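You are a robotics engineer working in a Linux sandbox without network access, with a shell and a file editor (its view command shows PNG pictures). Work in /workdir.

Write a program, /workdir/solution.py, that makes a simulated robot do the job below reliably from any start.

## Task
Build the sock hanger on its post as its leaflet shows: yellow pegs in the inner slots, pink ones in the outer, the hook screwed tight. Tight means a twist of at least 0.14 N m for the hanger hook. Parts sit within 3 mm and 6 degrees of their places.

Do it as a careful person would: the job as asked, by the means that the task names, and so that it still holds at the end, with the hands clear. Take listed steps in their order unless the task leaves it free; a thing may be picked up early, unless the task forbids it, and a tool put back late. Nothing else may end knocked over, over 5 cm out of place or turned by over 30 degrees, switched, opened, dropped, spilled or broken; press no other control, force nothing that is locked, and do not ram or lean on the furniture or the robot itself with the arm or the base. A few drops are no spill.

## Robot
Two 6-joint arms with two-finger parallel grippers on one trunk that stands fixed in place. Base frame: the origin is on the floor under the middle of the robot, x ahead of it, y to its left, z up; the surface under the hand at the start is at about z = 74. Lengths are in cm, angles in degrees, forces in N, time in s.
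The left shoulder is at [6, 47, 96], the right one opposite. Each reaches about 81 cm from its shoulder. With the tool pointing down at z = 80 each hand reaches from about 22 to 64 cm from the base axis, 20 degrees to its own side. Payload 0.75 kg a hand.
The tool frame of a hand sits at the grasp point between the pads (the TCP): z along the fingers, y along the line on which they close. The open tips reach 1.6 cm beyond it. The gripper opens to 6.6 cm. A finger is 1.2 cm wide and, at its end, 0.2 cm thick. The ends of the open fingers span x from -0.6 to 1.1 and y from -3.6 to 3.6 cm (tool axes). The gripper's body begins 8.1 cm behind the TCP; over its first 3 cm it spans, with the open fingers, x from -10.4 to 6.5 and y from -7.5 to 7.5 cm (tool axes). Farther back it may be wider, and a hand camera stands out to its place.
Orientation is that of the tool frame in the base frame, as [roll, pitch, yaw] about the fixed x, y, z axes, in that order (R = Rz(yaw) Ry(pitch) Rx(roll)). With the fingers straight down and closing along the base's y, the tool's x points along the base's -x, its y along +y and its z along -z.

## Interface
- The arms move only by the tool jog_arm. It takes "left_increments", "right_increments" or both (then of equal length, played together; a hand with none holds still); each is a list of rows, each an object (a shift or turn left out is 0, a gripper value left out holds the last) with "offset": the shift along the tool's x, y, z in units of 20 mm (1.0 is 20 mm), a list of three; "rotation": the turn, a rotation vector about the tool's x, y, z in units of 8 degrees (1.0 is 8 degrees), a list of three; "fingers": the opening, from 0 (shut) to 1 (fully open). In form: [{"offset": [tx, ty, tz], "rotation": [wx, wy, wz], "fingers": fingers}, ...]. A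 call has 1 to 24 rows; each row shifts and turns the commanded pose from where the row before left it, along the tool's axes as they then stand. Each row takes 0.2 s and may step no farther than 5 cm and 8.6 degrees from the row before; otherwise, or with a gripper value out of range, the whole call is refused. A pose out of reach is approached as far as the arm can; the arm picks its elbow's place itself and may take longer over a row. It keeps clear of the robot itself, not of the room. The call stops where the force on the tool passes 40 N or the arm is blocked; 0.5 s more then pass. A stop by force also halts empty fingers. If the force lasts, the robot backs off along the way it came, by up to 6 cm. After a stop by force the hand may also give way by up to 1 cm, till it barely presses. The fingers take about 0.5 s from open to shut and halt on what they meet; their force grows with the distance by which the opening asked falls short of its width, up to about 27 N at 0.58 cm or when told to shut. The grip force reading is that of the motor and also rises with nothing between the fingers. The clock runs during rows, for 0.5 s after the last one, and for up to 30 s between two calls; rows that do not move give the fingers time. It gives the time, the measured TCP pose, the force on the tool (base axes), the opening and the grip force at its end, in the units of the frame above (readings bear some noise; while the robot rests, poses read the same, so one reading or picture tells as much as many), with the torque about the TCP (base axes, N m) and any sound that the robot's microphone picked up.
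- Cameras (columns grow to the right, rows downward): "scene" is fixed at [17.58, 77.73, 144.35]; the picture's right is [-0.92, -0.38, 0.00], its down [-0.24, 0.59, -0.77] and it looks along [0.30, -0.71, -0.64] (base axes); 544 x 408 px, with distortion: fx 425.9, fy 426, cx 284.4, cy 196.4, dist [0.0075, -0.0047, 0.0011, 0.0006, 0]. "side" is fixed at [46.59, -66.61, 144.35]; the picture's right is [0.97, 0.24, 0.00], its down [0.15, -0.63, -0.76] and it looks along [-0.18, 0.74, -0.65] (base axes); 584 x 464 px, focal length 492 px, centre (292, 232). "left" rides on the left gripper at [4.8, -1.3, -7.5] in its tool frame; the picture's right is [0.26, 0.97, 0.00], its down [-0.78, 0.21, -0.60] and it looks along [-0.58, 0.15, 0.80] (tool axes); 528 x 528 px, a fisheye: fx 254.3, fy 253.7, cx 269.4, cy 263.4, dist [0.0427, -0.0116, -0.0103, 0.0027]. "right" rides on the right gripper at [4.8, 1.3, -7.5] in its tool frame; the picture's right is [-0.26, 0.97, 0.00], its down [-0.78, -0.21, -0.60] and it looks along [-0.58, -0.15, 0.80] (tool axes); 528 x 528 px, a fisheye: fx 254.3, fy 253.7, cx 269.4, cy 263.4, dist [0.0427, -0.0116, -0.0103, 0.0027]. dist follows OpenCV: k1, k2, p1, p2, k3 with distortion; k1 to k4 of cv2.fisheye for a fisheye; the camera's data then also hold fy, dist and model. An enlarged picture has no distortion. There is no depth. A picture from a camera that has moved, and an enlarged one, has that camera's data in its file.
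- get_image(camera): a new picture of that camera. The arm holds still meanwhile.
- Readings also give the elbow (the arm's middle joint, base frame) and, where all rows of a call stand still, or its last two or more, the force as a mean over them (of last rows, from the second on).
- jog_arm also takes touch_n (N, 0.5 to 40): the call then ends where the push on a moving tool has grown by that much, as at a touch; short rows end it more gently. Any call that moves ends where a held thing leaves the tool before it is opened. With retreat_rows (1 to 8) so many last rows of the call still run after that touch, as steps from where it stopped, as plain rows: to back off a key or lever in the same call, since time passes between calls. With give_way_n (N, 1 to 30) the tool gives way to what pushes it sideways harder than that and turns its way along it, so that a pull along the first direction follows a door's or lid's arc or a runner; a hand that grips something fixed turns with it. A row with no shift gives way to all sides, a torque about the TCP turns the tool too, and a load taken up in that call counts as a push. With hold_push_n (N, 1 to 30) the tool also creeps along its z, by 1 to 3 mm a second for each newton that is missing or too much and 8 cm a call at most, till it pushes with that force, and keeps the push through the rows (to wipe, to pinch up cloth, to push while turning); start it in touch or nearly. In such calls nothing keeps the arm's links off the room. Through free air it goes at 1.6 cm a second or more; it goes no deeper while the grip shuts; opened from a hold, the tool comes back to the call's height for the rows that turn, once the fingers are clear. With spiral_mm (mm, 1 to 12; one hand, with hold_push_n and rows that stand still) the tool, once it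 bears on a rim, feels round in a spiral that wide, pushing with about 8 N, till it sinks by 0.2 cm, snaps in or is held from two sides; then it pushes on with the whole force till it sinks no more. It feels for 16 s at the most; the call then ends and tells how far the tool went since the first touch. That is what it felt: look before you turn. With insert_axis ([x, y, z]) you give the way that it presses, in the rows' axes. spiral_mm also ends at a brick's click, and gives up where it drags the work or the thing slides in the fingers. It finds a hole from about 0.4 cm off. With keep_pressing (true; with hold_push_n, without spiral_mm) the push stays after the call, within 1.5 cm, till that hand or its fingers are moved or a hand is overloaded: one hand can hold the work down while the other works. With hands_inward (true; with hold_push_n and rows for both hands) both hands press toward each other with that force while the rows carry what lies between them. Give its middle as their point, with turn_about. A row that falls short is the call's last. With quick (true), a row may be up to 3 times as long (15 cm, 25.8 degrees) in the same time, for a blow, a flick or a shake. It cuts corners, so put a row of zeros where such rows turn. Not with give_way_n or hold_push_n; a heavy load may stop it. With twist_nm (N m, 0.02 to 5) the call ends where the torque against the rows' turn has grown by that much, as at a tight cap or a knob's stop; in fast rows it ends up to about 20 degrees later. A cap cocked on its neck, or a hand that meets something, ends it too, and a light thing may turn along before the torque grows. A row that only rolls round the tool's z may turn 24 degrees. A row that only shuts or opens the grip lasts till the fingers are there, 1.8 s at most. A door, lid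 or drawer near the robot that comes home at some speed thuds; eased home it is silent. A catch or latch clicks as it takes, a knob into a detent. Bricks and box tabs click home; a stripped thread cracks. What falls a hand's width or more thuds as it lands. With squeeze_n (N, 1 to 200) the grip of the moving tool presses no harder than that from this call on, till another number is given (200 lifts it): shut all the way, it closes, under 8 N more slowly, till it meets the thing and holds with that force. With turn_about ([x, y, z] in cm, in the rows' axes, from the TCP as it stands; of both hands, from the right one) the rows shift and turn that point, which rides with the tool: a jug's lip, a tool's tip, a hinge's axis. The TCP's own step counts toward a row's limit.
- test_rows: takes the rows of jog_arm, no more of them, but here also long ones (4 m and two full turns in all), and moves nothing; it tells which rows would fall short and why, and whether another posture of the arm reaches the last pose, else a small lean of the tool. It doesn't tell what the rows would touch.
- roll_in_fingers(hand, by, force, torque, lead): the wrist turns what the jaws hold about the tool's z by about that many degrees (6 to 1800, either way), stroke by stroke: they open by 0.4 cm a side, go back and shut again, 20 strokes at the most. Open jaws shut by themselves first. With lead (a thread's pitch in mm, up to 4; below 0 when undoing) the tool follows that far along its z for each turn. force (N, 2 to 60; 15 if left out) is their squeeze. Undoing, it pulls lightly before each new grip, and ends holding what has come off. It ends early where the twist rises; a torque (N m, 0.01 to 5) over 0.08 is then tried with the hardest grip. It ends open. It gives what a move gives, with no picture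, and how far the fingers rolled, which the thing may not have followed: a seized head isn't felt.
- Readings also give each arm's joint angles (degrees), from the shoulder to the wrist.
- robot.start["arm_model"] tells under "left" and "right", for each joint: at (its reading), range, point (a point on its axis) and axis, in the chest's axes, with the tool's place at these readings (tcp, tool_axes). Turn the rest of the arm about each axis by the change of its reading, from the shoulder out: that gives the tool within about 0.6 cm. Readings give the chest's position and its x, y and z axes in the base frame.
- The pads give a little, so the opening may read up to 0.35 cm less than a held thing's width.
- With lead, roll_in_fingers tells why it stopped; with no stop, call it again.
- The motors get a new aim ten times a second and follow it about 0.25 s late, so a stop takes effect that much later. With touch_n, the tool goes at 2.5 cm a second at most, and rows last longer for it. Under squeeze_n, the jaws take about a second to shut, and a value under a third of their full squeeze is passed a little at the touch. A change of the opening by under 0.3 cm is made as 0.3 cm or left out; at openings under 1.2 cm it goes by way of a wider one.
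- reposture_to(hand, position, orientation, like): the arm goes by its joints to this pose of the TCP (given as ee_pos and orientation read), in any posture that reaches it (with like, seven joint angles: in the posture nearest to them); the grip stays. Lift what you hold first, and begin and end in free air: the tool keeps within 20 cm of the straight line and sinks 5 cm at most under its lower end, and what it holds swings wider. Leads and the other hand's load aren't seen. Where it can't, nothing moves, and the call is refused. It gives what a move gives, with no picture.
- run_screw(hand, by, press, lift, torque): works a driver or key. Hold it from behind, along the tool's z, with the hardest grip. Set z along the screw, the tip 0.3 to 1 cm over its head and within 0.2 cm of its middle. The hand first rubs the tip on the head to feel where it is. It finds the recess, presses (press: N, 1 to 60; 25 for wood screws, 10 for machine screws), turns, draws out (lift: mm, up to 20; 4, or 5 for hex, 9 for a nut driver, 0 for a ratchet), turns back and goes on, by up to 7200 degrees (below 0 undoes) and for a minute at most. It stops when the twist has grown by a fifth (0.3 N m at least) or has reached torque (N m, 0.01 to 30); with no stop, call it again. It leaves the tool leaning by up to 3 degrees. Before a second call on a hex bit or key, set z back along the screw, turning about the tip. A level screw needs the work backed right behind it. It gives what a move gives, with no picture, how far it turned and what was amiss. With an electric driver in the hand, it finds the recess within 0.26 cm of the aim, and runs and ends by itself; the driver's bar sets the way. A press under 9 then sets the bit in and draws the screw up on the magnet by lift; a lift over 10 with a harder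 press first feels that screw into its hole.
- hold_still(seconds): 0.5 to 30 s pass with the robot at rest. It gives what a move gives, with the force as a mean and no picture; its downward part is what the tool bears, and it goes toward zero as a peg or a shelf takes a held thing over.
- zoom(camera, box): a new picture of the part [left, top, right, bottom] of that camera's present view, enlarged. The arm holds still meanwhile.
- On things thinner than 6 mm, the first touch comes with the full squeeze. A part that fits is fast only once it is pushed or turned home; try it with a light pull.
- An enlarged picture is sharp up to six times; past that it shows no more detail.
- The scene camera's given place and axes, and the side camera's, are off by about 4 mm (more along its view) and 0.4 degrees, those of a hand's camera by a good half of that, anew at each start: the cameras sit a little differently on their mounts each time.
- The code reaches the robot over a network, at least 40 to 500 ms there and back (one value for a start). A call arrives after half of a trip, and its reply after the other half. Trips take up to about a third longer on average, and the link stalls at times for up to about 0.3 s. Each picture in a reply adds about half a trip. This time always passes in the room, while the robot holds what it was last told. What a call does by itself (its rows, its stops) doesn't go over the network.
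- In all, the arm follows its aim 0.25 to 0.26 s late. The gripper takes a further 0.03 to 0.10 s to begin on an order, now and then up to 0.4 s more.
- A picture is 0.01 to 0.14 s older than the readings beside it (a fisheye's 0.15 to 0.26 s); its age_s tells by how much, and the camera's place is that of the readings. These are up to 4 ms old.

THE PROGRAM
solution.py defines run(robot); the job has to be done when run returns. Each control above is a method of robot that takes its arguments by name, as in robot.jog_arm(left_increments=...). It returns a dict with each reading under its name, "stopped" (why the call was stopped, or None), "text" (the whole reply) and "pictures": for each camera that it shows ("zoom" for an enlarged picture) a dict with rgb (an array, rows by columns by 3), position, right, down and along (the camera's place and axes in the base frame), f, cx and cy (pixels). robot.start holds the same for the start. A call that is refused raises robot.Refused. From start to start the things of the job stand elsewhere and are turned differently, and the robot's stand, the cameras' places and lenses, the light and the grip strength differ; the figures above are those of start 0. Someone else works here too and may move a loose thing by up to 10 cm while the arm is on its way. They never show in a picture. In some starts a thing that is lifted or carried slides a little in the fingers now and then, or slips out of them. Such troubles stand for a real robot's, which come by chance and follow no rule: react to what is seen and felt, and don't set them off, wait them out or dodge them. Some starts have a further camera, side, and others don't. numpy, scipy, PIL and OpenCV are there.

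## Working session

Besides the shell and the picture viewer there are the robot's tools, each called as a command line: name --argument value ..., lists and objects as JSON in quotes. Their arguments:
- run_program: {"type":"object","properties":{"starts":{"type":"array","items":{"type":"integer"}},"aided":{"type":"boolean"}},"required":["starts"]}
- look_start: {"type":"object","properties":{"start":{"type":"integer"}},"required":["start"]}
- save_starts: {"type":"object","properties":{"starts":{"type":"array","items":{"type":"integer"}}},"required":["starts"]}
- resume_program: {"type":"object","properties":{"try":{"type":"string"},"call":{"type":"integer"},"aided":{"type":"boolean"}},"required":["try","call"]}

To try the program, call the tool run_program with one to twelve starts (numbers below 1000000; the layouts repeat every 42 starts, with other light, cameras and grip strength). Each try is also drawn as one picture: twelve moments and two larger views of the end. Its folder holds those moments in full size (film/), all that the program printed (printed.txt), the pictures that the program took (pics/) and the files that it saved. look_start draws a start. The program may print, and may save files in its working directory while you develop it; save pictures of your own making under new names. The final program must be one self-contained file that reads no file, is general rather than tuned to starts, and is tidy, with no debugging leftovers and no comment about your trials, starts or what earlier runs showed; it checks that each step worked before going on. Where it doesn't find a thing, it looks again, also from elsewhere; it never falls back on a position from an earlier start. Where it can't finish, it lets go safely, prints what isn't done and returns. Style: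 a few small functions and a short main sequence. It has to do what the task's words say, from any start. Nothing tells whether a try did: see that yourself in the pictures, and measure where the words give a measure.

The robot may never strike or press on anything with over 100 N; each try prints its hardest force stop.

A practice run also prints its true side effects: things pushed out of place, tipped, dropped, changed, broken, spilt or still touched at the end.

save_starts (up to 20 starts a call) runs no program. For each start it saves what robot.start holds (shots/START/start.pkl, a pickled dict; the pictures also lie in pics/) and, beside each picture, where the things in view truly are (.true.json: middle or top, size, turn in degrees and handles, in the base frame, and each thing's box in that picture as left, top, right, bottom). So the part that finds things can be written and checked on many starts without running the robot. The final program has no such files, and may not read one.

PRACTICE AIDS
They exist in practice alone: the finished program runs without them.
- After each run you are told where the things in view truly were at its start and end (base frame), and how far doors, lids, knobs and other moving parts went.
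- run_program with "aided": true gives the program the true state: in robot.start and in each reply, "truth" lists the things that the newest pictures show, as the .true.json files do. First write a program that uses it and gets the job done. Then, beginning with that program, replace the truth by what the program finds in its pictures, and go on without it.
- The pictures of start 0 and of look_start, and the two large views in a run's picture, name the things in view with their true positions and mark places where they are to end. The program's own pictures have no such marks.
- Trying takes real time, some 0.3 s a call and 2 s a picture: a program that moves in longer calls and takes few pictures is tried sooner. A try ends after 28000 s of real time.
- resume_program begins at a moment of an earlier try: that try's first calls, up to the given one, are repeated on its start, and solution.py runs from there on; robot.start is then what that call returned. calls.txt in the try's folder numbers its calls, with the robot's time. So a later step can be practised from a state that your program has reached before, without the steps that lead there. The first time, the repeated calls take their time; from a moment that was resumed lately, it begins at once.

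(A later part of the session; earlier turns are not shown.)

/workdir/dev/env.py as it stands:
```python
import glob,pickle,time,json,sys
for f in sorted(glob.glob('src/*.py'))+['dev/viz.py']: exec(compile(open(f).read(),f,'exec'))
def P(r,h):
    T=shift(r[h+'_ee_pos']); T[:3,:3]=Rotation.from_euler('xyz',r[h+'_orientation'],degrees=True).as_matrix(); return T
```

run_program --starts '[64,56,55,80,57,19,20,23,25,27]' --aided true

```text
start 64: the program ran to its end; ended at 1584 s after 910 calls; force stops 2, the hardest at 40 N; side effects: none; picture: runs/039_start64/film.png
truly, at the start (base frame, cm): hanger arm middle [62.7, 49.9, 75.1], turned 120.0 degrees; hanger arm middle [59.4, 25.9, 75.5], turned -88.0 degrees; hanger arm middle [35.0, 26.4, 76.0], turned -120.0 degrees; hanger arm middle [69.3, 37.0, 75.1], turned -21.0 degrees; yellow peg middle [57.7, -10.0, 79.0], turned -90.0 degrees; yellow peg middle [57.7, -20.0, 79.0], turned -90.0 degrees; yellow peg middle [49.7, -25.0, 79.0], turned -90.0 degrees; yellow peg middle [49.7, -15.0, 79.0], turned -90.0 degrees; pink peg middle [57.7, -15.0, 79.0], turned -90.0 degrees; pink peg middle [57.7, -25.0, 79.0], turned -90.0 degrees; pink peg middle [49.7, -10.0, 79.0], turned -90.0 degrees; pink peg middle [49.7, -20.0, 79.0], turned -90.0 degrees; hanger hook middle [35.3, -12.3, 76.1], turned -45.0 degrees; hanger hub middle [50.2, 11.0, 83.4], turned -45.0 degrees; sock hanger board middle [50.7, 11.0, 77.8], turned -90.0 degrees; new impeller middle [58.9, -67.0, 75.2], turned -90.0 degrees
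truly, at the end (base frame, cm): hanger arm middle [42.8, -0.6, 84.0], turned -132.0 degrees; hanger arm middle [54.2, -0.1, 84.0], turned -43.0 degrees; hanger arm middle [53.8, 11.5, 84.0], turned 47.0 degrees; hanger arm middle [42.1, 10.8, 84.0], turned 139.0 degrees; yellow peg middle [42.4, 10.6, 83.2], turned -41.0 degrees; yellow peg middle [54.0, 0.1, 83.2], turned -40.0 degrees; yellow peg middle [43.1, -0.4, 83.2], turned -130.0 degrees; yellow peg middle [53.5, 11.2, 83.2], turned 47.0 degrees; pink peg middle [38.5, -14.7, 75.5], turned -10.0 degrees; pink peg middle [38.2, 14.2, 83.2], turned -41.0 degrees; pink peg middle [57.9, -3.6, 83.2], turned -43.0 degrees; pink peg middle [39.4, -4.3, 83.2], turned -132.0 degrees; hanger hook middle [48.2, 5.5, 90.6], turned -17.0 degrees
Stopped because the place for the pink peg isn't to be seen. Not done: pink peg, pink peg
4142 cpu 274 real 2293

start 56: the program ran to its end; ended at 1782 s after 935 calls; force stops 0; side effects: none; picture: runs/039_start56/film.png
truly, at the start (base frame, cm): hanger arm middle [56.4, 20.4, 75.5], turned -71.0 degrees; hanger arm middle [52.0, 39.8, 75.5], turned -1.0 degrees; hanger arm middle [59.8, 52.2, 75.1], turned 83.0 degrees; hanger arm middle [37.9, 32.9, 76.0], turned 35.0 degrees; yellow peg middle [57.7, -10.0, 79.0], turned -90.0 degrees; yellow peg middle [57.7, -20.0, 79.0], turned -90.0 degrees; yellow peg middle [49.7, -25.0, 79.0], turned -90.0 degrees; yellow peg middle [49.7, -15.0, 79.0], turned -90.0 degrees; pink peg middle [57.7, -15.0, 79.0], turned -90.0 degrees; pink peg middle [57.7, -25.0, 79.0], turned -90.0 degrees; pink peg middle [49.7, -10.0, 79.0], turned -90.0 degrees; pink peg middle [49.7, -20.0, 79.0], turned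 -90.0 degrees; hanger hook middle [43.3, -17.5, 77.5], turned -21.0 degrees; hanger hub middle [50.2, 11.0, 83.4], turned -45.0 degrees; sock hanger board middle [50.7, 11.0, 77.8], turned -90.0 degrees
truly, at the end (base frame, cm): hanger arm middle [56.5, 5.6, 84.0], turned -45.0 degrees; hanger arm middle [56.5, 17.2, 84.0], turned 45.0 degrees; hanger arm middle [45.0, 5.6, 84.0], turned -134.0 degrees; hanger arm middle [44.9, 17.2, 84.0], turned 136.0 degrees; yellow peg middle [45.2, 17.0, 83.2], turned -47.0 degrees; yellow peg middle [56.3, 5.9, 83.2], turned -42.0 degrees; yellow peg middle [56.2, 16.9, 83.2], turned 45.0 degrees; yellow peg middle [45.3, 5.9, 83.2], turned -134.0 degrees; pink peg middle [60.0, 20.8, 83.2], turned 45.0 degrees; pink peg middle [41.4, 20.7, 83.2], turned -44.0 degrees; pink peg middle [41.5, 2.0, 83.2], turned -134.0 degrees; pink peg middle [60.0, 2.1, 83.2], turned -44.0 degrees; hanger hook middle [50.7, 11.5, 90.6], turned -140.0 degrees; hanger hub middle [50.7, 11.5, 83.4], turned -45.0 degrees
4144 cpu 257 real 2461

start 55: the program ran to its end; ended at 1671 s after 1021 calls; force stops 0; side effects: none; picture: runs/039_start55/film.png
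truly, at the start (base frame, cm): hanger arm middle [49.4, 4.5, 75.5], turned 16.0 degrees; hanger arm middle [29.8, 2.7, 76.0], turned -138.0 degrees; hanger arm middle [41.2, 20.4, 76.8], turned -90.0 degrees; hanger arm middle [55.5, 29.5, 75.0], turned -60.0 degrees; yellow peg middle [52.7, -30.0, 79.0], turned -90.0 degrees; yellow peg middle [52.7, -40.0, 79.0], turned -90.0 degrees; yellow peg middle [44.7, -45.0, 79.0], turned -90.0 degrees; yellow peg middle [44.7, -35.0, 79.0], turned -90.0 degrees; pink peg middle [52.7, -35.0, 79.0], turned -90.0 degrees; pink peg middle [52.7, -45.0, 79.0], turned -90.0 degrees; pink peg middle [44.7, -30.0, 79.0], turned -90.0 degrees; pink peg middle [44.7, -40.0, 79.0], turned -90.0 degrees; hanger hook middle [30.9, -33.2, 77.5], turned -177.0 degrees; hanger hub middle [45.2, -9.0, 83.4], turned -45.0 degrees; sock hanger board middle [45.7, -9.0, 77.8], turned -90.0 degrees
truly, at the end (base frame, cm): hanger arm middle [50.8, -3.1, 84.0], turned 46.0 degrees; hanger arm middle [51.0, -14.7, 84.0], turned -44.0 degrees; hanger arm middle [39.3, -3.3, 84.0], turned 137.0 degrees; hanger arm middle [39.4, -14.8, 84.0], turned -135.0 degrees; yellow peg middle [50.6, -3.4, 83.2], turned 50.0 degrees; yellow peg middle [39.7, -14.5, 83.2], turned 47.0 degrees; yellow peg middle [50.7, -14.4, 83.2], turned -44.0 degrees; yellow peg middle [39.5, -3.7, 83.2], turned -44.0 degrees; pink peg middle [35.6, 0.0, 83.2], turned -43.0 degrees; pink peg middle [54.4, 0.6, 83.2], turned 46.0 degrees; pink peg middle [35.9, -18.4, 83.2], turned -135.0 degrees; pink peg middle [54.6, -18.4, 83.2], turned -45.0 degrees; hanger hook middle [45.2, -9.0, 90.6], turned -18.0 degrees; hanger hub middle [45.2, -9.0, 83.4], turned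 -44.0 degrees
4144 cpu 297 real 2316

start 80: the program ran to its end; ended at 1507 s after 961 calls; force stops 0; side effects: none; picture: runs/039_start80/film.png
truly, at the start (base frame, cm): hanger arm middle [58.1, 32.2, 76.4], turned -11.0 degrees; hanger arm middle [51.9, -9.1, 75.5], turned -85.0 degrees; hanger arm middle [40.8, 8.2, 75.5], turned -56.0 degrees; hanger arm middle [31.8, 32.9, 76.3], turned -51.0 degrees; yellow peg middle [52.7, -25.0, 79.0], turned -90.0 degrees; yellow peg middle [52.7, -35.0, 79.0], turned -90.0 degrees; yellow peg middle [44.7, -40.0, 79.0], turned -90.0 degrees; yellow peg middle [44.7, -30.0, 79.0], turned -90.0 degrees; pink peg middle [52.7, -30.0, 79.0], turned -90.0 degrees; pink peg middle [52.7, -40.0, 79.0], turned -90.0 degrees; pink peg middle [44.7, -25.0, 79.0], turned -90.0 degrees; pink peg middle [44.7, -35.0, 79.0], turned -90.0 degrees; hanger hook middle [35.3, -30.2, 77.5], turned 43.0 degrees; hanger hub middle [45.2, -4.0, 83.4], turned -45.0 degrees; sock hanger board middle [45.7, -4.0, 77.8], turned -90.0 degrees
truly, at the end (base frame, cm): hanger arm middle [39.4, -9.9, 84.0], turned -135.0 degrees; hanger arm middle [51.0, -9.8, 84.0], turned -44.0 degrees; hanger arm middle [50.9, 1.7, 84.0], turned 45.0 degrees; hanger arm middle [39.3, 1.7, 84.0], turned 135.0 degrees; yellow peg middle [39.6, 1.3, 83.2], turned -44.0 degrees; yellow peg middle [39.7, -9.7, 83.2], turned 45.0 degrees; yellow peg middle [50.6, 1.4, 83.2], turned 47.0 degrees; yellow peg middle [50.7, -9.5, 83.2], turned -41.0 degrees; pink peg middle [35.7, 5.1, 83.2], turned -44.0 degrees; pink peg middle [35.8, -13.5, 83.2], turned 45.0 degrees; pink peg middle [54.5, 5.3, 83.2], turned -135.0 degrees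; pink peg middle [54.7, -13.4, 83.2], turned -44.0 degrees; hanger hook middle [45.1, -4.1, 90.6], turned 141.0 degrees
4144 cpu 275 real 2193

start 57: the program ran to its end; ended at 637 s after 406 calls; force stops 0; side effects: none; picture: runs/039_start57/film.png
truly, at the start (base frame, cm): hanger arm middle [36.7, 15.9, 75.5], turned -178.0 degrees; hanger arm middle [44.8, 7.4, 75.5], turned -10.0 degrees; hanger arm middle [52.7, 18.6, 76.0], turned 86.0 degrees; hanger arm middle [32.0, -5.7, 75.5], turned -118.0 degrees; yellow peg middle [47.7, -25.0, 79.0], turned -90.0 degrees; yellow peg middle [47.7, -35.0, 79.0], turned -90.0 degrees; yellow peg middle [39.7, -40.0, 79.0], turned -90.0 degrees; yellow peg middle [39.7, -30.0, 79.0], turned -90.0 degrees; pink peg middle [47.7, -30.0, 79.0], turned -90.0 degrees; pink peg middle [47.7, -40.0, 79.0], turned -90.0 degrees; pink peg middle [39.7, -25.0, 79.0], turned -90.0 degrees; pink peg middle [39.7, -35.0, 79.0], turned -90.0 degrees; hanger hook middle [32.8, -26.8, 77.5], turned 37.0 degrees; hanger hub middle [40.2, -4.0, 83.4], turned -45.0 degrees; sock hanger board middle [40.7, -4.0, 77.8], turned -90.0 degrees
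truly, at the end (base frame, cm): hanger arm middle [34.6, 1.9, 83.8], turned 133.0 degrees; hanger arm middle [46.1, 1.6, 83.8], turned 43.0 degrees; hanger arm middle [34.3, -9.6, 83.8], turned -137.0 degrees; hanger arm middle [45.8, -9.9, 83.8], turned -47.0 degrees; yellow peg middle [47.7, -25.0, 79.0], turned -90.0 degrees; yellow peg middle [47.7, -35.0, 79.0], turned -90.0 degrees; yellow peg middle [39.7, -40.0, 79.0], turned -90.0 degrees; yellow peg middle [39.7, -30.0, 79.0], turned -90.0 degrees; pink peg middle [47.7, -30.0, 79.0], turned -90.0 degrees; pink peg middle [47.7, -40.0, 79.0], turned -90.0 degrees; pink peg middle [39.7, -25.0, 79.0], turned -90.0 degrees; pink peg middle [39.7, -35.0, 79.0], turned -90.0 degrees; hanger hook middle [40.2, -4.0, 91.0], turned 35.0 degrees; hanger hub middle [40.2, -4.0, 83.4], turned -47.0 degrees
Stopped because the hook isn't to be seen on the hub. Not done: hook, yellow peg, yellow peg, yellow peg, yellow peg, pink peg, pink peg, pink peg, pink peg
4100 cpu 164 real 926

start 19: the program ran to its end; ended at 1286 s after 801 calls; force stops 0; side effects: none; picture: runs/039_start19/film.png
truly, at the start (base frame, cm): hanger arm middle [62.2, 26.8, 76.5], turned -169.0 degrees; hanger arm middle [47.3, 12.0, 75.5], turned -68.0 degrees; hanger arm middle [45.3, 35.1, 75.1], turned 81.0 degrees; hanger arm middle [33.0, 14.9, 75.5], turned -68.0 degrees; yellow peg middle [52.7, -25.0, 79.0], turned -90.0 degrees; yellow peg middle [52.7, -35.0, 79.0], turned -90.0 degrees; yellow peg middle [44.7, -40.0, 79.0], turned -90.0 degrees; yellow peg middle [44.7, -30.0, 79.0], turned -90.0 degrees; pink peg middle [52.7, -30.0, 79.0], turned -90.0 degrees; pink peg middle [52.7, -40.0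, 79.0], turned -90.0 degrees; pink peg middle [44.7, -25.0, 79.0], turned -90.0 degrees; pink peg middle [44.7, -35.0, 79.0], turned -90.0 degrees; hanger hook middle [36.5, -30.8, 77.5], turned 126.0 degrees; hanger hub middle [45.2, -4.0, 83.4], turned -45.0 degrees; sock hanger board middle [45.7, -4.0, 77.8], turned -90.0 degrees
truly, at the end (base frame, cm): hanger arm middle [50.9, 1.8, 84.0], turned 45.0 degrees; hanger arm middle [51.0, -9.7, 84.0], turned -44.0 degrees; hanger arm middle [39.4, -9.8, 84.0], turned -135.0 degrees; hanger arm middle [39.2, 1.6, 84.0], turned 137.0 degrees; yellow peg middle [39.5, 1.4, 83.2], turned -44.0 degrees; yellow peg middle [50.7, -9.5, 83.2], turned -44.0 degrees; yellow peg middle [50.6, 1.5, 83.2], turned 46.0 degrees; yellow peg middle [39.7, -9.5, 83.2], turned 47.0 degrees; pink peg middle [54.6, -13.2, 83.2], turned -44.0 degrees; pink peg middle [54.5, 5.4, 83.2], turned -136.0 degrees; pink peg middle [35.5, 5.1, 83.2], turned -42.0 degrees; pink peg middle [35.8, -13.4, 83.2], turned 44.0 degrees; hanger hook middle [45.1, -4.0, 90.6], turned -38.0 degrees
4144 cpu 237 real 1917

start 20: the program ran to its end; ended at 1367 s after 824 calls; force stops 0; side effects: none; picture: runs/039_start20/film.png
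truly, at the start (base frame, cm): hanger arm middle [60.9, 26.9, 76.0], turned -48.0 degrees; hanger arm middle [43.5, 10.8, 75.5], turned -20.0 degrees; hanger arm middle [43.7, 37.3, 76.4], turned 95.0 degrees; hanger arm middle [34.5, 20.0, 75.5], turned -12.0 degrees; yellow peg middle [52.7, -20.0, 79.0], turned -90.0 degrees; yellow peg middle [52.7, -30.0, 79.0], turned -90.0 degrees; yellow peg middle [44.7, -35.0, 79.0], turned -90.0 degrees; yellow peg middle [44.7, -25.0, 79.0], turned -90.0 degrees; pink peg middle [52.7, -25.0, 79.0], turned -90.0 degrees; pink peg middle [52.7, -35.0, 79.0], turned -90.0 degrees; pink peg middle [44.7, -20.0, 79.0], turned -90.0 degrees; pink peg middle [44.7, -30.0, 79.0], turned -90.0 degrees; hanger hook middle [30.2, -23.0, 77.5], turned 97.0 degrees; hanger hub middle [45.2, 1.0, 83.4], turned -45.0 degrees; sock hanger board middle [45.7, 1.0, 77.8], turned -90.0 degrees
truly, at the end (base frame, cm): hanger arm middle [51.0, 6.8, 84.0], turned 45.0 degrees; hanger arm middle [51.1, -4.7, 84.0], turned -44.0 degrees; hanger arm middle [39.4, -4.7, 84.0], turned -135.0 degrees; hanger arm middle [39.5, 6.8, 84.0], turned 135.0 degrees; yellow peg middle [39.8, 6.6, 83.2], turned -42.0 degrees; yellow peg middle [50.9, -4.4, 83.2], turned -43.0 degrees; yellow peg middle [39.7, -4.4, 83.2], turned 45.0 degrees; yellow peg middle [50.8, 6.5, 83.2], turned 46.0 degrees; pink peg middle [54.6, 10.3, 83.2], turned -135.0 degrees; pink peg middle [35.9, -8.3, 83.2], turned 45.0 degrees; pink peg middle [35.9, 10.4, 83.2], turned -45.0 degrees; pink peg middle [54.7, -8.3, 83.2], turned -43.0 degrees; hanger hook middle [45.2, 1.0, 90.6], turned 142.0 degrees
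4144 cpu 240 real 1964

start 23: the program ran to its end; ended at 1362 s after 874 calls; force stops 0; side effects: none; picture: runs/039_start23/film.png
truly, at the start (base frame, cm): hanger arm middle [60.6, 47.9, 75.3], turned 141.0 degrees; hanger arm middle [33.3, 24.5, 75.3], turned -174.0 degrees; hanger arm middle [43.1, 51.3, 75.1], turned 136.0 degrees; hanger arm middle [35.1, 18.6, 75.5], turned -10.0 degrees; yellow peg middle [52.7, -10.0, 79.0], turned -90.0 degrees; yellow peg middle [52.7, -20.0, 79.0], turned -90.0 degrees; yellow peg middle [44.7, -25.0, 79.0], turned -90.0 degrees; yellow peg middle [44.7, -15.0, 79.0], turned -90.0 degrees; pink peg middle [52.7, -15.0, 79.0], turned -90.0 degrees; pink peg middle [52.7, -25.0, 79.0], turned -90.0 degrees; pink peg middle [44.7, -10.0, 79.0], turned -90.0 degrees; pink peg middle [44.7, -20.0, 79.0], turned -90.0 degrees; hanger hook middle [35.9, -16.0, 77.5], turned 140.0 degrees; hanger hub middle [45.2, 11.0, 83.4], turned -45.0 degrees; sock hanger board middle [45.7, 11.0, 77.8], turned -90.0 degrees; sock hanger leaflet middle [73.9, 12.7, 87.3], turned -91.0 degrees
truly, at the end (base frame, cm): hanger arm middle [39.4, 5.4, 84.0], turned -135.0 degrees; hanger arm middle [51.0, 5.4, 84.0], turned -45.0 degrees; hanger arm middle [39.4, 16.9, 84.0], turned 136.0 degrees; hanger arm middle [51.0, 17.0, 84.0], turned 45.0 degrees; yellow peg middle [39.7, 16.6, 83.2], turned -43.0 degrees; yellow peg middle [50.7, 5.6, 83.2], turned -45.0 degrees; yellow peg middle [39.7, 5.7, 83.2], turned 45.0 degrees; yellow peg middle [50.7, 16.7, 83.2], turned 45.0 degrees; pink peg middle [54.5, 20.5, 83.2], turned 45.0 degrees; pink peg middle [35.8, 1.8, 83.2], turned 44.0 degrees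; pink peg middle [54.5, 1.8, 83.2], turned -45.0 degrees; pink peg middle [35.7, 20.5, 83.2], turned -43.0 degrees; hanger hook middle [45.2, 11.2, 90.6], turned -159.0 degrees; hanger hub middle [45.2, 11.2, 83.4], turned -45.0 degrees
4144 cpu 279 real 2072

start 25: the program ran to its end; ended at 1576 s after 924 calls; force stops 0; side effects: none; picture: runs/039_start25/film.png
truly, at the start (base frame, cm): hanger arm middle [40.5, 21.1, 75.5], turned -137.0 degrees; hanger arm middle [61.9, 25.5, 75.4], turned 8.0 degrees; hanger arm middle [52.8, 40.7, 75.5], turned -170.0 degrees; hanger arm middle [33.9, 40.1, 74.7], turned 73.0 degrees; yellow peg middle [57.7, -20.0, 79.0], turned -90.0 degrees; yellow peg middle [57.7, -30.0, 79.0], turned -90.0 degrees; yellow peg middle [49.7, -35.0, 79.0], turned -90.0 degrees; yellow peg middle [49.7, -25.0, 79.0], turned -90.0 degrees; pink peg middle [57.7, -25.0, 79.0], turned -90.0 degrees; pink peg middle [57.7, -35.0, 79.0], turned -90.0 degrees; pink peg middle [49.7, -20.0, 79.0], turned -90.0 degrees; pink peg middle [49.7, -30.0, 79.0], turned -90.0 degrees; hanger hook middle [36.0, -22.1, 77.5], turned -138.0 degrees; hanger hub middle [50.2, 1.0, 83.4], turned -45.0 degrees; sock hanger board middle [50.7, 1.0, 77.8], turned -90.0 degrees; new impeller middle [58.9, -77.0, 75.2], turned -90.0 degrees
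truly, at the end (base frame, cm): hanger arm middle [56.0, -4.8, 84.0], turned -45.0 degrees; hanger arm middle [44.4, 6.7, 84.0], turned 135.0 degrees; hanger arm middle [56.0, 6.7, 84.0], turned 45.0 degrees; hanger arm middle [44.4, -4.8, 84.0], turned -135.0 degrees; yellow peg middle [55.6, 6.4, 83.2], turned 45.0 degrees; yellow peg middle [55.7, -4.6, 83.2], turned -47.0 degrees; yellow peg middle [44.7, -4.6, 83.2], turned -135.0 degrees; yellow peg middle [44.7, 6.4, 83.2], turned -45.0 degrees; pink peg middle [40.8, -8.4, 83.2], turned -135.0 degrees; pink peg middle [59.6, 10.3, 83.2], turned 45.0 degrees; pink peg middle [40.8, 10.2, 83.2], turned -45.0 degrees; pink peg middle [59.5, -8.4, 83.2], turned -45.0 degrees; hanger hook middle [50.2, 1.0, 90.6], turned 122.0 degrees
4144 cpu 254 real 2310

start 27: the program ran to its end; ended at 1516 s after 846 calls; force stops 0; side effects: none; picture: runs/039_start27/film.png
truly, at the start (base frame, cm): hanger arm middle [45.2, 21.3, 75.5], turned 155.0 degrees; hanger arm middle [44.8, 42.2, 75.5], turned -164.0 degrees; hanger arm middle [31.7, 16.5, 75.5], turned -78.0 degrees; hanger arm middle [33.9, 43.0, 75.6], turned 99.0 degrees; yellow peg middle [52.7, -15.0, 79.0], turned -90.0 degrees; yellow peg middle [52.7, -25.0, 79.0], turned -90.0 degrees; yellow peg middle [44.7, -30.0, 79.0], turned -90.0 degrees; yellow peg middle [44.7, -20.0, 79.0], turned -90.0 degrees; pink peg middle [52.7, -20.0, 79.0], turned -90.0 degrees; pink peg middle [52.7, -30.0, 79.0], turned -90.0 degrees; pink peg middle [44.7, -15.0, 79.0], turned -90.0 degrees; pink peg middle [44.7, -25.0, 79.0], turned -90.0 degrees; hanger hook middle [34.8, -20.6, 77.5], turned 4.0 degrees; hanger hub middle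 [45.2, 6.0, 83.4], turned -45.0 degrees; sock hanger board middle [45.7, 6.0, 77.8], turned -90.0 degrees
truly, at the end (base frame, cm): hanger arm middle [50.8, 11.9, 84.0], turned 46.0 degrees; hanger arm middle [39.2, 11.7, 84.0], turned 136.0 degrees; hanger arm middle [50.9, 0.3, 84.0], turned -44.0 degrees; hanger arm middle [39.3, 0.2, 84.0], turned -135.0 degrees; yellow peg middle [50.5, 11.6, 83.2], turned 48.0 degrees; yellow peg middle [50.7, 0.5, 83.2], turned -44.0 degrees; yellow peg middle [39.5, 11.4, 83.2], turned -45.0 degrees; yellow peg middle [39.6, 0.5, 83.2], turned -135.0 degrees; pink peg middle [35.6, 15.2, 83.2], turned -46.0 degrees; pink peg middle [54.2, 15.5, 83.2], turned 47.0 degrees; pink peg middle [35.7, -3.3, 83.2], turned 44.0 degrees; pink peg middle [54.5, -3.3, 83.2], turned -42.0 degrees; hanger hook middle [45.1, 6.0, 90.6], turned 138.0 degrees; hanger hub middle [45.1, 6.0, 83.4], turned -45.0 degrees
4144 cpu 243 real 2131
```

```bash
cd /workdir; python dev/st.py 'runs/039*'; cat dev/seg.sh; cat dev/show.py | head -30
```

```text
039_start19  Hv A+ A+ A>+[366 pick_up:there is no room to take arm this ] A>+ H+(0.5)ssssss[649 stroke:hook isn't to be seen on hub][649 screw:hook isn't to be seen on hub]T Y+ Y+ Y+ Y>+[946 pick_up:pink peg isn't where it was] P+[1024 pick_up:pink peg isn't where it was] P+ P+[1168 pick_up:pink peg isn't where it was] P>+ t=1277
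039_start20  Hv A+ A+ A>+ A>+ H+(0.4)ssssssT Y+ Y+ Y+ Y>+ P+[1083 pick_up:pink peg isn't where it was][1099 pick_up:pink peg isn't where it was][1115 pick_up:pink peg isn't where it was] P+ P+ P>+ t=1358
039_start23 [203 pick_up:hook isn't where it was] H[254 hand_over:hook lies otherwise than was thoug]v A+ A+ A+[458 pick_up:arm lies otherwise than was though][478 pick_up:there is no room to take arm this ] A+ H+(0.4)s[621 stroke:hook isn't to be seen on hub][621 screw:hook isn't to be seen on hub]ss[678 stroke:hook isn't to be seen on hub][678 screw:hook isn't to be seen on hub]sssT Y+ Y+ Y+ Y>+ P+ P+ P+ P>+ t=1353
039_start25  Hv A+ A>>+ A>+[532 pick_up:arm isn't where it was][550 pick_up:arm isn't where it was] A>+ H-+(0.5)ssssssT Y+ Y+ Y+ Y>+ P+[1315 pick_up:pink peg isn't where it was] P+ P+ P>+ t=1567
039_start27  Hv A+ A+ A+ A+ H+(0.4)ssssssT Y+ Y+ Y+ Y>+ P+[1174 pick_up:pink peg isn't where it was][1192 pick_up:pink peg isn't where it was] P+ P+[1375 pick_up:pink peg isn't where it was] P>+ t=1510
039_start55  H>>v A+ A>+ A+ A>>>+ H+(0.4)ssss[790 stroke:hook isn't to be seen on hub][790 screw:hook isn't to be seen on hub]ssT Y+ Y+[994 pick_up:yellow peg isn't where it was] Y+ Y>>>+ P+[1268 pick_up:pink peg isn't where it was][1283 pick_up:pink peg isn't where it was] P+ P+ P>>>[1542 insert:left hand was stopped: stopped in ] P>>+ t=1666
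039_start56  H>v A+ A+ A>>+[601 pick_up:left hand was stopped: stopped in ] A>+ H+(0.4)sss[874 stroke:hook isn't to be seen on hub][874 screw:hook isn't to be seen on hub]s[912 stroke:hook isn't to be seen on hub][912 screw:hook isn't to be seen on hub]sssT Y+ Y+ Y+ Y>+ P+ P+ P+ P>+ t=1772
039_start57  Hv A+ A>+ A+[413 pick_up:left hand meets something][426 pick_up:arm lies otherwise than was though][441 pick_up:arm isn't where it was] A>+ H+(0.4)[578 stroke:hook isn't to be seen on hub][578 screw:hook isn't to be seen on hub][586 stroke:hook isn't to be seen on hub][586 screw:hook isn't to be seen on hub][593 stroke:hook isn't to be seen on hub][593 screw:hook isn't to be seen on hub][600 stroke:hook isn't to be seen on hub][600 screw:hook isn't to be seen on hub][608 stroke:hook isn't to be seen on hub][608 screw:hook isn't to be seen on hub][615 stroke:hook isn't to be seen on hub][615 screw:hook isn't to be seen on hub][622 stroke:hook isn't to be seen on hub][622 screw:hook isn't to be seen on hub][630 stroke:hook isn't to be seen on hub][630 screw:hook isn't to be seen on hub] t=630
039_start64  Hv A+ A>>+ A>>+ A+ H+(0.4)ssssssT Y+ Y-+ Y+ Y>+ P+ P+ P+[1405 straighten:right hand can't go straight there][1405 insert:right hand can't go straight there][1411 insert:right hand was stopped: stopped in][1418 hand_over:right hand was stopped: stopped in][1423 hand_over:right hand was stopped: stopped in][1448 pick_up:pink peg isn't where it was][1453 survey:left hand was stopped: stopped in ][1453 recover:left hand was stopped: stopped in ][1474 pick_up:pink peg isn't where it was] P[1564 insert:place for pink peg isn't to be see]v t=1580
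039_start80 F Hv A>+ AF[323 hand_over:arm lies otherwise than was though]F[350 hand_over:arm lies otherwise than was though]>+ A+ A>+ H+(0.4)sssssssT Y+ Y--+(-0.7) Y+ Y>v[1075 choose:no yellow peg can be brought to it][1090 pick_up:there is no room to take yellow pe] Y+ P+[1209 pick_up:pink peg isn't where it was][1224 pick_up:pink peg isn't where it was][1239 pick_up:pink peg isn't where it was] P+(-0.4)[1322 pick_up:pink peg isn't where it was] P+ P>+ t=1498
#!/bin/bash
# usage: seg.sh RUN t0 t1 [exclude] [width]
awk -v a=$2 -v b=$3 '$1+0>=a && $1+0<=b' $1/log.txt | grep -vE "${4:-XXXX}" | sed -e 's/ \+/ /g' -e 's/\[ /[/g' -e 's/ \]/]/g' -e 's/ lag \[[^]]*\]//' | cut -c1-${5:-170}
exec(open('dev/env.py').read())
def load(d):
    v=View({**d['pic'],'rgb':cv2.imdecode(d['jpg'],1)}); v.pose=d['pose']; return v
if __name__=='__main__':
    D=pickle.load(open(sys.argv[1]+'/views.pkl','rb')); ids=eval(sys.argv[2]) if len(sys.argv)>2 else range(len(D))
    ims=[]
    for i in ids:
        v=load(D[i]); im=draw(v,[(eval(s),p) for s,p,*_ in D[i]['fits']]); label(im,'%d %s t%.0f '%(i,D[i]['hand'],D[i]['t'])+' '.join('%.2f/%.2f'%f[2:4] for f in D[i]['fits'])); ims.append(im)
    cols=int(sys.argv[3]) if len(sys.argv)>3 else 6
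    sheet(ims,cols,size=min(528,1920//cols))
```

```bash
cd /workdir; python dev/st.py 'runs/038*' | grep -o "hook isn't to be seen\|peg isn't where" | sort | uniq -c; dev/seg.sh runs/039_start57 555 590 "^ *[0-9.]+ [lr] " 150 | head -50; dev/seg.sh runs/039_start20 1060 1135 "^ *[0-9.]+ [lr] " 170
```

```text
     11 peg isn't where
 558.1 LOOK 137 right call 357
 558.1 locate HOOK n 15 m 0.63 s 0.92 mid [41.5 -4.7 92.3] moved [-0.03 0.01 0.01] [0.1 -0. 0.] 
 558.1 LOOK 138 right call 358
 558.1 locate HUB n 15 m 0.68 s 0.21 mid [40.77 -3.6 84.49] moved [-0.03 0.03 -0.02] [-0.2 -0.1 0.] 
 558.1 FIT past [-0.18] h 0.47 rot [13.6 0. 0.5] F [2.1, 2.1, -0.9] goal [40.77 -3.6 85.39] [-0.2 0. 0.]
 562.1 LOOK 139 right call 361
 562.1 locate HOOK n 15 m 0.67 s 0.88 mid [41.43 -4.41 91.3] moved [0.13 -0.03 0.53] [-0.3 -0.5 0.] 
 562.1 LOOK 140 right call 362
 562.1 locate HUB n 15 m 0.71 s 0.23 mid [40.75 -3.59 84.55] moved [-0.02 0.02 0.06] [-0.2 -0.2 0.] 
 562.1 FIT past [0.01] h -0.58 rot [13.3 0.3 0.2] F [-2.5, -2.4, -0.3] goal [40.75 -3.58 85.45] [-0.3 -0.1 0.]
 569.1 LOOK 141 right call 365
 569.1 locate HOOK n 15 m 0.71 s 0.85 mid [40.9 -3.38 91.07] moved [0.07 0.12 0.39] [-0.8 1.1 -0.2] 
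 569.1 LOOK 142 right call 366
 569.1 locate HUB n 15 m 0.71 s 0.23 mid [40.84 -3.54 84.6] moved [0.09 0.05 0.05] [-0.1 0.6 -0.3] 
 569.1 FIT past [-0.] h -0.89 rot [-1.1 0.7 0.2] F [-2.9, -6.3, 2.3] goal [40.85 -3.54 85.5] [0.3 0.6 -0.3]
 569.1 STEP enter True cpu 1.2
 571.1 LOOK 143 right call 368
 571.1 locate HOOK n 15 m 0.71 s 0.85 mid [40.85 -3.49 91.05] moved [-0.04 -0.01 0.04] [-0.5 0.1 -0.2] 
 571.1 LOOK 144 right call 369
 571.1 locate HUB n 15 m 0.72 s 0.24 mid [40.8 -3.57 84.59] moved [-0.04 -0.03 -0.01] [-0.1 0.5 -0.2] 
 571.1 FIT past [-0.03] h -0.91 rot [-0.5 0.4 -0.] F [4.0, 5.1, 3.1] goal [40.81 -3.57 85.49] [0.2 0.5 -0.2]
 571.1 STEP push True cpu 0.6
 575.6 LOOK 145 right call 373
 575.6 locate HUB n 15 m 0.67 s 0.29 mid [40.78 -3.63 84.65] moved [-0.02 -0.06 0.06] [0. 0. -0.1] 
 575.6 LOOK 146 right call 374
 575.6 STEP inspect 0.39292880784391865 cpu 0.5
 575.6 STEP insert None cpu 3.6
 578.9 LOOK 147 right call 377
 578.9 locate HOOK n 15 m 0.56 s 0.92 mid [40.7 -3.58 91.1] moved [-0.08 0.05 0.49] [0.5 -1. 0.] REJECTED
 578.9 locate HOOK n 15 m 0.55 s 0.93 mid [40.72 -3.57 91.11] moved [-0.06 0.06 0.49] [0.6 -0.6 -29.] REJECTED
 578.9 locate HOOK n 15 m 0.49 s 0.96 mid [40.72 -3.6 91.09] moved [-0.06 0.03 0.48] [0.5 -0.9 23.5] REJECTED
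 578.9 locate HOOK n 15 m 0.47 s 0.92 mid [40.47 -3.49 91.07] moved [-0.31 0.14 0.46] [1. -3.8 -47.] REJECTED
 578.9 locate HOOK n 15 m 0.49 s 0.99 mid [40.6 -3.86 91.09] moved [-0.18 -0.23 0.47] [4. -2.2 -0.4] REJECTED
 578.9 locate HOOK n 15 m 0.42 s 1.00 mid [40.79 -3.89 91.09] moved [0.01 -0.26 0.48] [4.2 -0.5 13.9] REJECTED
 578.9 locate HOOK n 15 m 0.41 s 1.00 mid [40.64 -3.64 91.1] moved [-0.14 -0.01 0.49] [0.9 -1.9 21.1] REJECTED
 578.9 locate HOOK n 15 m 0.46 s 1.00 mid [40.56 -3.73 91.03] moved [-0.22 -0.1 0.42] [2.4 -2.9 6.9] REJECTED
 578.9 locate HOOK n 15 m 0.48 s 0.91 mid [40.23 -3.5 90.99] moved [-0.55 0.13 0.38] [0.9 -6.8 -22.] REJECTED
 578.9 locate HOOK n 15 m 0.56 s 0.92 mid [40.7 -3.58 91.1] moved [-0.07 0.05 0.49] [0.2 -1. 30.] REJECTED
 578.9 locate HOOK n 15 m 0.56 s 0.92 mid [40.72 -3.57 91.11] moved [-0.06 0.06 0.49] [0.6 -0.6 -28.9] REJECTED
 578.9 locate HOOK n 15 m 0.56 s 0.92 mid [40.7 -3.58 91.1] moved [-0.08 0.05 0.49] [0.5 -0.9 0.1] REJECTED
 578.9 STEP stroke TROUBLE the hook isn't to be seen on the hub
 578.9 STEP screw TROUBLE the hook isn't to be seen on the hub
 578.9 STEP survey None cpu 0.0
 578.9 STEP recover None cpu 0.0
 586.3 LOOK 148 right call 381
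 586.3 locate HOOK n 15 m 0.54 s 0.91 mid [40.77 -3.6 91.15] moved [-0.01 0.03 0.53] [0.3 -0.6 1.2] REJECTED
 586.3 locate HOOK n 15 m 0.54 s 0.91 mid [40.77 -3.6 91.16] moved [-0.01 0.03 0.55] [0.4 -0.5 -28.6] REJECTED
 586.3 locate HOOK n 15 m 0.53 s 0.91 mid [40.76 -3.6 91.15] moved [-0.02 0.03 0.54] [0.1 -0.8 30.1] REJECTED
 586.3 locate HOOK n 15 m 0.43 s 1.00 mid [40.76 -3.7 91.11] moved [-0.02 -0.07 0.5] [1.8 -0.4 -24.] REJECTED
 586.3 locate HOOK n 15 m 0.50 s 0.98 mid [40.62 -3.87 91.16] moved [-0.15 -0.24 0.55] [3.6 -2.4 2.3] REJECTED
1063.9 LOOK 227 right call 626
1063.9 locate ARM n 15 m 0.81 s 0.54 mid [51.45 -4.83 83.99] moved [0.47 0.49 0.04] [0.6 -0.8 0.1] 
1063.9 YAW True 0.1 true 0.0 hub 2.0
1066.1 LOOK 228 right call 628
1066.1 locate ARM n 15 m 0.76 s 0.54 mid [51.67 -4.58 83.96] moved [0.22 0.26 -0.03] [0.1 -1.5 2.7] 
1066.1 YAW True 2.7 true 3.0 hub 2.0
1066.1 LOOK 229 right call 629
1066.1 locate ARM n 15 m 0.75 s 0.54 mid [51.7 -4.56 83.93] moved [0.02 0.02 -0.03] [0.2 -1.7 2.6] 
1066.1 YAW True 2.7 true 3.0 hub 2.0
1069.3 LOOK 230 right call 631
1069.3 locate ARM n 15 m 0.79 s 0.55 mid [51.5 -4.84 83.9] moved [-0.19 -0.28 -0.03] [0.4 -0.8 0.5] 
1069.3 YAW True 0.5 true 1.0 hub -1.0
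1069.3 STEP straighten None cpu 3.0
1074.1 LOOK 231 right call 635
1074.1 locate ARM n 15 m 0.76 s 0.54 mid [51.46 -4.89 83.81] moved [-0.04 -0.05 -0.09] [0.9 -0.7 0.1] 
1074.1 YAW True 0.1 true 0.0 hub -1.0
1074.1 LOOK 232 right call 636
1074.1 STEP inspect 0.08358792881880284 cpu 1.6
1074.1 STEP insert None cpu 8.4
1074.1 STEP truth [('pink peg', [54.6, -8.4, 83.2], 0)]
1074.1 CHECKPOINT 636 pink peg
1074.1 STEP choose PEGS['pink'] [53.5 -35.9 79.1] | r tip[0. -0. 0.4] z[0. -0.1 -1.] x[0. 1. -0.1] w2.2 | cost 4.0 seat [36.1 -8.5 83.2] entry [-0. -1. -0.] cpu 4.1
1083.9 LOOK 233 right call 639
1083.9 locate PEGS['pink'] n 27 m 0.49 s 1.00 mid [52.79 -35.28 78.94] moved [-0.76 0.61 -0.16] [0.1 0.1 0.4] REJECTED
1083.9 STEP pick_up TROUBLE the pink peg isn't where it was
1088.8 LOOK 234 right call 643
1088.8 LOOK 235 right call 644
1088.8 IDENT 235 PEGS['pink'] m 0.87 s 0.83 [52.68 -35.33 78.47] tilt 1 OK true (array([-0.02, -0.33, -0.53]), 0) cpu 1.7
1088.8 STEP survey None cpu 2.3
1088.8 STEP recover None cpu 2.3
1088.8 STEP choose PEGS['pink'] [45.1 -19.8 79.1] | r tip[0. 0. 0.4] z[0. 0.1 -1.] x[0. -1. -0.1] w2.2 | cost 4.1 seat [36.1 -8.5 83.2] entry [-0. -1. -0.] cpu 4.0
1099.2 LOOK 236 right call 647
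1099.2 locate PEGS['pink'] n 27 m 0.66 s 1.00 mid [45.01 -20.14 78.83] moved [-0.11 -0.31 -0.27] [1. -0.6 -0.] REJECTED
1099.2 STEP pick_up TROUBLE the pink peg isn't where it was
1104.3 LOOK 237 right call 651
1104.3 LOOK 238 right call 652
1104.3 IDENT 238 PEGS['pink'] m 0.86 s 0.78 [44.87 -20. 78.53] tilt 3 OK true (array([0.17, -0. , -0.47]), 0) cpu 2.0
1104.3 STEP survey None cpu 2.9
1104.3 STEP recover None cpu 2.9
1104.3 STEP choose PEGS['pink'] [44.9 -20.1 79.1] | r tip[0. 0. 0.5] z[0. 0.3 -1.] x[0. -1. -0.3] w2.2 | cost 4.1 seat [36.1 -8.5 83.2] entry [0. 1. 0.] cpu 4.1
1115.3 LOOK 239 right call 655
1115.3 locate PEGS['pink'] n 27 m 0.54 s 1.00 mid [44.94 -20.22 78.99] moved [0.06 -0.1 -0.12] [-0.4 -0.4 -0.1] REJECTED
1115.3 STEP pick_up TROUBLE the pink peg isn't where it was
1120.8 LOOK 240 right call 659
1120.8 LOOK 241 right call 660
1120.8 IDENT 241 PEGS['pink'] m 0.85 s 0.77 [44.88 -20.19 79.03] tilt 1 OK true (array([0.18, -0.19, 0.03]), 0) cpu 1.6
1120.8 STEP survey None cpu 2.5
1120.8 STEP recover None cpu 2.5
1120.8 STEP choose PEGS['pink'] [52.7 -35.3 79.1] | r tip[0. -0. 0.5] z[0. -0.3 -1.] x[0. 1. -0.3] w2.2 | cost 4.0 seat [36.1 -8.5 83.2] entry [0. 1. 0.] cpu 3.8
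1130.8 LOOK 242 right call 663
1130.8 locate PEGS['pink'] n 15 m 0.78 s 1.00 mid [52.87 -35.27 78.87] moved [0.18 0.04 -0.23] [0.7 -0.1 0.4] 
```

```bash
cd /workdir; dev/seg.sh runs/039_start64 1365 1425 "LOOK" 200
```

```text
1366.1 r 6 q [34. 35. 110. -119. 34. -38.] p [55.88 -24.87 82.87] err [-0.02 -0.34 -0.3] F [-4.0, -2.5, 1.5] [-0.04, -0.16, -0.04] w 3.78 
1367.5 r 3 q [34. 35. 109. -119. 34. -38.] p [55.96 -24.81 82.93] err [0.07 -0.28 -0.24] F [-1.1, -1.3, -0.6] [-0.03, -0.07, -0.11] w 3.78 
1368.8 r 3 q [35. 34. 109. -119. 34. -38.] p [55.96 -24.63 83.16] err [0.07 -0.1 -0.01] F [0.5, 0.1, -2.6] [-0.04, 0.03, -0.04] w 3.78 
1368.8 locate PEGS['pink'] n 15 m 0.78 s 1.00 mid [58.77 -24.58 79.] moved [-0.06 -0.04 0.05] [0.2 0.1 -0.4] 
1370.9 r 4 q [34. 37. 106. -119. 34. -38.] p [57.23 -24.59 82.5] err [0.09 -0.03 0.03] F [-3.4, -1.0, 1.0] [-0.03, -0.07, -0.04] w 3.78 
1372.0 r 1 q [33. 37. 106. -119. 33. -38.] p [57.29 -24.7 82.47] err [0.15 -0.13 -0.] F [-3.0, -1.3, 1.9] [0.03, 0.02, 0.0] w 2.07 
1374.8 r 10 q [33. 26. 106. -103. 30. -57.] p [57.3 -24.68 89.95] err [0.16 -0.12 -0.02] F [0.7, 1.4, -2.4] [-0.02, -0.06, -0.15] w 2.07 
1374.8 locate PEGS['pink'] n 15 m 0.77 s 0.78 mid [58.83 -24.53 86.55] moved [-0.09 0.19 0.08] [0.2 -0.2 0.4] 
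1374.8 STEP pick_up None cpu 0.7
1374.8 STEP choose PEGS['pink'] [58.7 -24.7 86.4] | r tip[-0. -0.1 0.7] z[-0. -0.9 -0.5] x[0. -0.5 0.9] w2.2 | cost 4.1 seat [41.2 20.3 83.] entry [0. 1. 0.] cpu 1.2
1381.2 r 18 q [71. 34. 75. -69. 36. -67.] p [37.37 9.74 98.66] err [-0.16 -0. -1.02] F [-2.3, -4.7, -0.9] [0.07, 0.05, 0.06] w 2.07 
1382.7 r 3 q [70. 47. 58. -63. 37. -74.] p [39.63 14.29 95.32] err [-0.08 -0.07 -1.2] F [-2.0, -5.9, 0.5] [0.06, 0.0, 0.11] w 2.07 
1384.8 r 7 q [70. 49. 65. -98. 24. -74.] p [38.06 17.1 93.12] err [-0.05 -0.08 -1.21] F [0.6, 0.9, 1.6] [-0.01, -0.01, -0.11] w 2.07 
1384.8 locate PEGS['pink'] n 15 m 0.66 s 0.78 mid [39.64 18.79 89.99] moved [0.08 0.2 0.03] [-0.4 -0.2 1.1] 
1384.8 locate ARM n 15 m 0.81 s 0.16 mid [44.93 16.85 83.99] moved [0.13 0.12 0.23] [-0.2 -0.6 1.6] 
1384.8 YAW True 1.6 true 3.0 hub 0.0
1388.0 r 6 q [69. 53. 59. -97. 22. -75.] p [39.43 18.2 91.57] err [0.04 -0.16 -1.26] F [-2.0, -3.7, 1.5] [0.0, 0.01, -0.12] w 2.07 
1389.4 r 3 q [69. 53. 58. -96. 23. -76.] p [39.51 18.28 92.01] err [0.12 -0.08 -0.83] F [-0.9, -1.6, -2.5] [0.02, 0.01, 0.1] w 2.07 
1389.4 locate PEGS['pink'] n 15 m 0.64 s 0.83 mid [41.19 20.13 88.43] moved [0.15 0.26 -0.37] [2.3 -2. 0.9] 
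1389.4 locate ARM n 15 m 0.81 s 0.24 mid [44.97 16.96 83.95] moved [0.04 0.11 -0.04] [0.2 -1.3 1.6] 
1389.4 YAW True 1.6 true 2.0 hub 0.0
1389.4 FIT past [-0.49] h -0.58 rot [-15.1 -0. 0.7] F [-0.9, -1.6, -2.5] goal [41.26 20.41 85.38] [0. 0. 1.6]
1392.2 r 4 q [69. 55. 56. -86. 23. -86.] p [39.43 18.39 90.91] err [0.01 -0.14 -0.97] F [-2.5, -5.8, 2.0] [0.0, 0.01, 0.1] w 2.07 
1394.0 r 5 q [69. 54. 58. -89. 23. -83.] p [39.05 18.11 90.62] err [0.01 -0.02 -1.26] F [3.3, 8.7, -2.2] [0.05, -0.04, 0.11] w 2.07 
1394.0 locate PEGS['pink'] n 15 m 0.67 s 0.78 mid [40.58 19.7 87.48] moved [-0. 0.12 0.66] [-1.4 1.1 -0.1] 
1394.0 locate ARM n 15 m 0.79 s 0.17 mid [44.69 16.64 83.87] moved [-0.28 -0.33 -0.08] [-0.3 -2. 4.1] 
1394.0 YAW True 4.1 true 5.0 hub 1.0
1394.0 FIT past [-0.12] h -1.38 rot [-10.3 1.2 -2.1] F [3.3, 8.7, -2.2] goal [40.82 19.94 85.22] [0. 0. 4.1]
1398.8 r 14 q [68. 58. 45. -43. 27. -131.] p [39.81 18.8 89.87] err [0. -0.03 -1.08] F [-2.5, -6.9, 1.0] [0.1, -0.06, 0.09] w 2.07 
1398.8 locate PEGS['pink'] n 15 m 0.66 s 0.64 mid [40.9 19.96 86.45] moved [0.12 0.18 0.16] [1.8 -1.4 -0.3] 
1398.8 locate ARM n 15 m 0.78 s 0.21 mid [44.69 16.49 83.96] moved [-0. -0.15 0.09] [-0.4 -0.9 4.3] 
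1398.8 YAW True 4.3 true 6.0 hub 2.0
1398.8 FIT past [-0.1] h -2.53 rot [-1.3 0.7 -0.3] F [-2.5, -6.9, 1.0] goal [40.83 19.79 85.38] [0. 0. 4.3]
1398.8 STEP enter True cpu 1.2
1401.8 r 5 q [67. 59. 43. -38. 29. -136.] p [39.93 18.77 89.03] err [0.01 -0.03 -1.] F [-2.4, -7.2, 1.1] [0.14, -0.07, 0.07] w 2.07 
1401.8 locate PEGS['pink'] n 15 m 0.59 s 0.59 mid [40.96 19.95 85.59] moved [0.1 0.25 0.12] [2.3 -1.7 -0.3] 
1401.8 locate ARM n 15 m 0.75 s 0.17 mid [44.63 16.53 83.78] moved [-0.06 0.04 -0.18] [-1. -0.8 4.4] 
1401.8 YAW True 4.4 true 6.0 hub 3.0
1401.8 FIT past [-0.2] h -3.16 rot [-2.2 0.5 -0.4] F [-2.4, -7.2, 1.1] goal [40.77 19.83 85.17] [0. 0. 4.4]
1401.8 STEP push True cpu 0.6
1401.8 locate ARM n 15 m 0.75 s 0.17 mid [44.63 16.55 83.67] moved [-0. 0.02 -0.11] [-0.6 -0.6 4.3] 
1401.8 YAW True 4.3 true 6.0 hub 3.0
1405.8 r 6 q [68. 67. 28. -38. 38. -135.] p [40.59 19.63 88.84] err [-0.03 -0.1 -1.19] F [-1.6, -8.3, 1.2] [0.14, -0.02, 0.14] w 2.07 
1405.8 locate ARM n 15 m 0.77 s 0.16 mid [45.17 17.07 83.72] moved [0.54 0.52 0.05] [-0.2 -0.3 0.8] 
1405.8 YAW True 0.8 true 2.0 hub -1.0
1405.8 STEP straighten TROUBLE the right hand can't go straight there
1405.8 STEP insert TROUBLE the right hand can't go straight there
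1405.8 locate PEGS['pink'] n 15 m 0.66 s 0.49 mid [41.64 20.54 85.28] moved [-0.04 -0.01 -0.06] [-4.2 3.2 -0.9] 
1405.8 STEP recover None cpu 0.2
1405.8 STEP choose PEGS['pink'] [41.6 20.4 85.2] | r tip[-0. -0.1 0.7] z[-0. -0.9 -0.5] x[-0. -0.5 0.9] w2.2 | cost 4.2 seat [41.6 20.6 82.9] entry [0. 1. 0.] cpu 1.2
1411.5 r 6 q [70. 59. 48. -64. 28. -111.] p [39.27 18.74 88.31] err [0. 0. 0.] F [-1.6, -6.5, 1.1] [0.02, -0.02, 0.13] w 2.11 stopped in row 6 (right hand): the force on the tool passed its limit at 4
1411.5 TEXT ["right joints allow a turn about the tool's z of: [280.0, -60.0]", 'stops so far: 1, the hardest at 40 N', 'stopped in row 6 (right hand): the force on the tool passed its limit at 40 N (
1411.5 STEP insert TROUBLE the right hand was stopped: stopped in row 6 (right hand): the force on the tool passed its limit at 40 N (the readings are from after the stop); the commanded pose is now t
1411.5 locate PEGS['pink'] n 27 m 0.61 s 0.70 mid [43.17 21.83 84.41] moved [2.57 2.14 -0.35] [22.9 -33. 2.] 
1411.5 STEP recover None cpu 0.6
1411.5 STEP choose PEGS['pink'] [43.1 21.7 84.3] | r tip[-0.3 -0. 2.5] z[0.1 -0.3 -0.9] x[-0.1 -0.9 0.3] w2.2 > l tip[0. 0.4 0.4] z[0. 0.9 -0.4] x[0. 0.4 0.9] w2.2 | cost 4.0 seat [41.6 20.6 82.9] ent
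1416.3 r 3 q [68. 65. 32. -43. 33. -131.] p [41.33 19.82 90.31] err [-1.83 0.65 -2.55] F [-7.0, -11.9, -6.4] [0.21, 0.32, -0.1] w 2.11 
1418.2 r 9 q [71. 56. 48. -50. 42. -125.] p [38.51 15.7 89.21] err [0. 0. 0.] F [-0.8, -3.9, 0.4] [0.02, 0.12, 0.01] w 2.17 stopped in row 6 (right hand): the force on the tool passed its limit at 40 
1418.2 TEXT ["right joints allow a turn about the tool's z of: [300.0, -40.0]", 'stops so far: 2, the hardest at 40 N', 'stopped in row 6 (right hand): the force on the tool passed its limit at 40 N (
1418.2 STEP hand_over TROUBLE the right hand was stopped: stopped in row 6 (right hand): the force on the tool passed its limit at 40 N (the readings are from after the stop); the commanded pose is no
1418.2 locate PEGS['pink'] n 15 m 0.74 s 0.50 mid [42.06 17.58 85.52] moved [-0.24 0.07 0.89] [-0.4 -0.4 0.6] 
1418.2 STEP recover None cpu 0.2
1418.2 STEP choose PEGS['pink'] [42. 17.4 85.5] | r tip[-0.2 0.2 1.6] z[0.1 -0.3 -0.9] x[-0.1 -0.9 0.3] w2.2 > l tip[0. 0.4 -2.7] z[0. 0.8 -0.6] x[0. 0.6 0.8] w1.5 | cost 4.0 seat [41.6 20.6 82.9] ent
1423.5 r 7 q [75. 49. 59. -56. 55. -111.] p [35.74 10.39 89.91] err [0. 0. 0.] F [-0.1, -1.4, -0.1] [-0.06, -0.05, -0.03] w 0.0 stopped in row 7 (right hand): the held thing left the tool; the command
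1423.5 TEXT ['left_mean force: [-0.12, 0.07, 0.24]', 'right_mean force: [7.31, 25.1, -9.45]', "right joints allow a turn about the tool's z of: [280.0, -60.0]", 'stops so far: 2, the hardest at 40 N',
1423.5 STEP hand_over TROUBLE the right hand was stopped: stopped in row 7 (right hand): the held thing left the tool; the commanded pose is now the measured one
```

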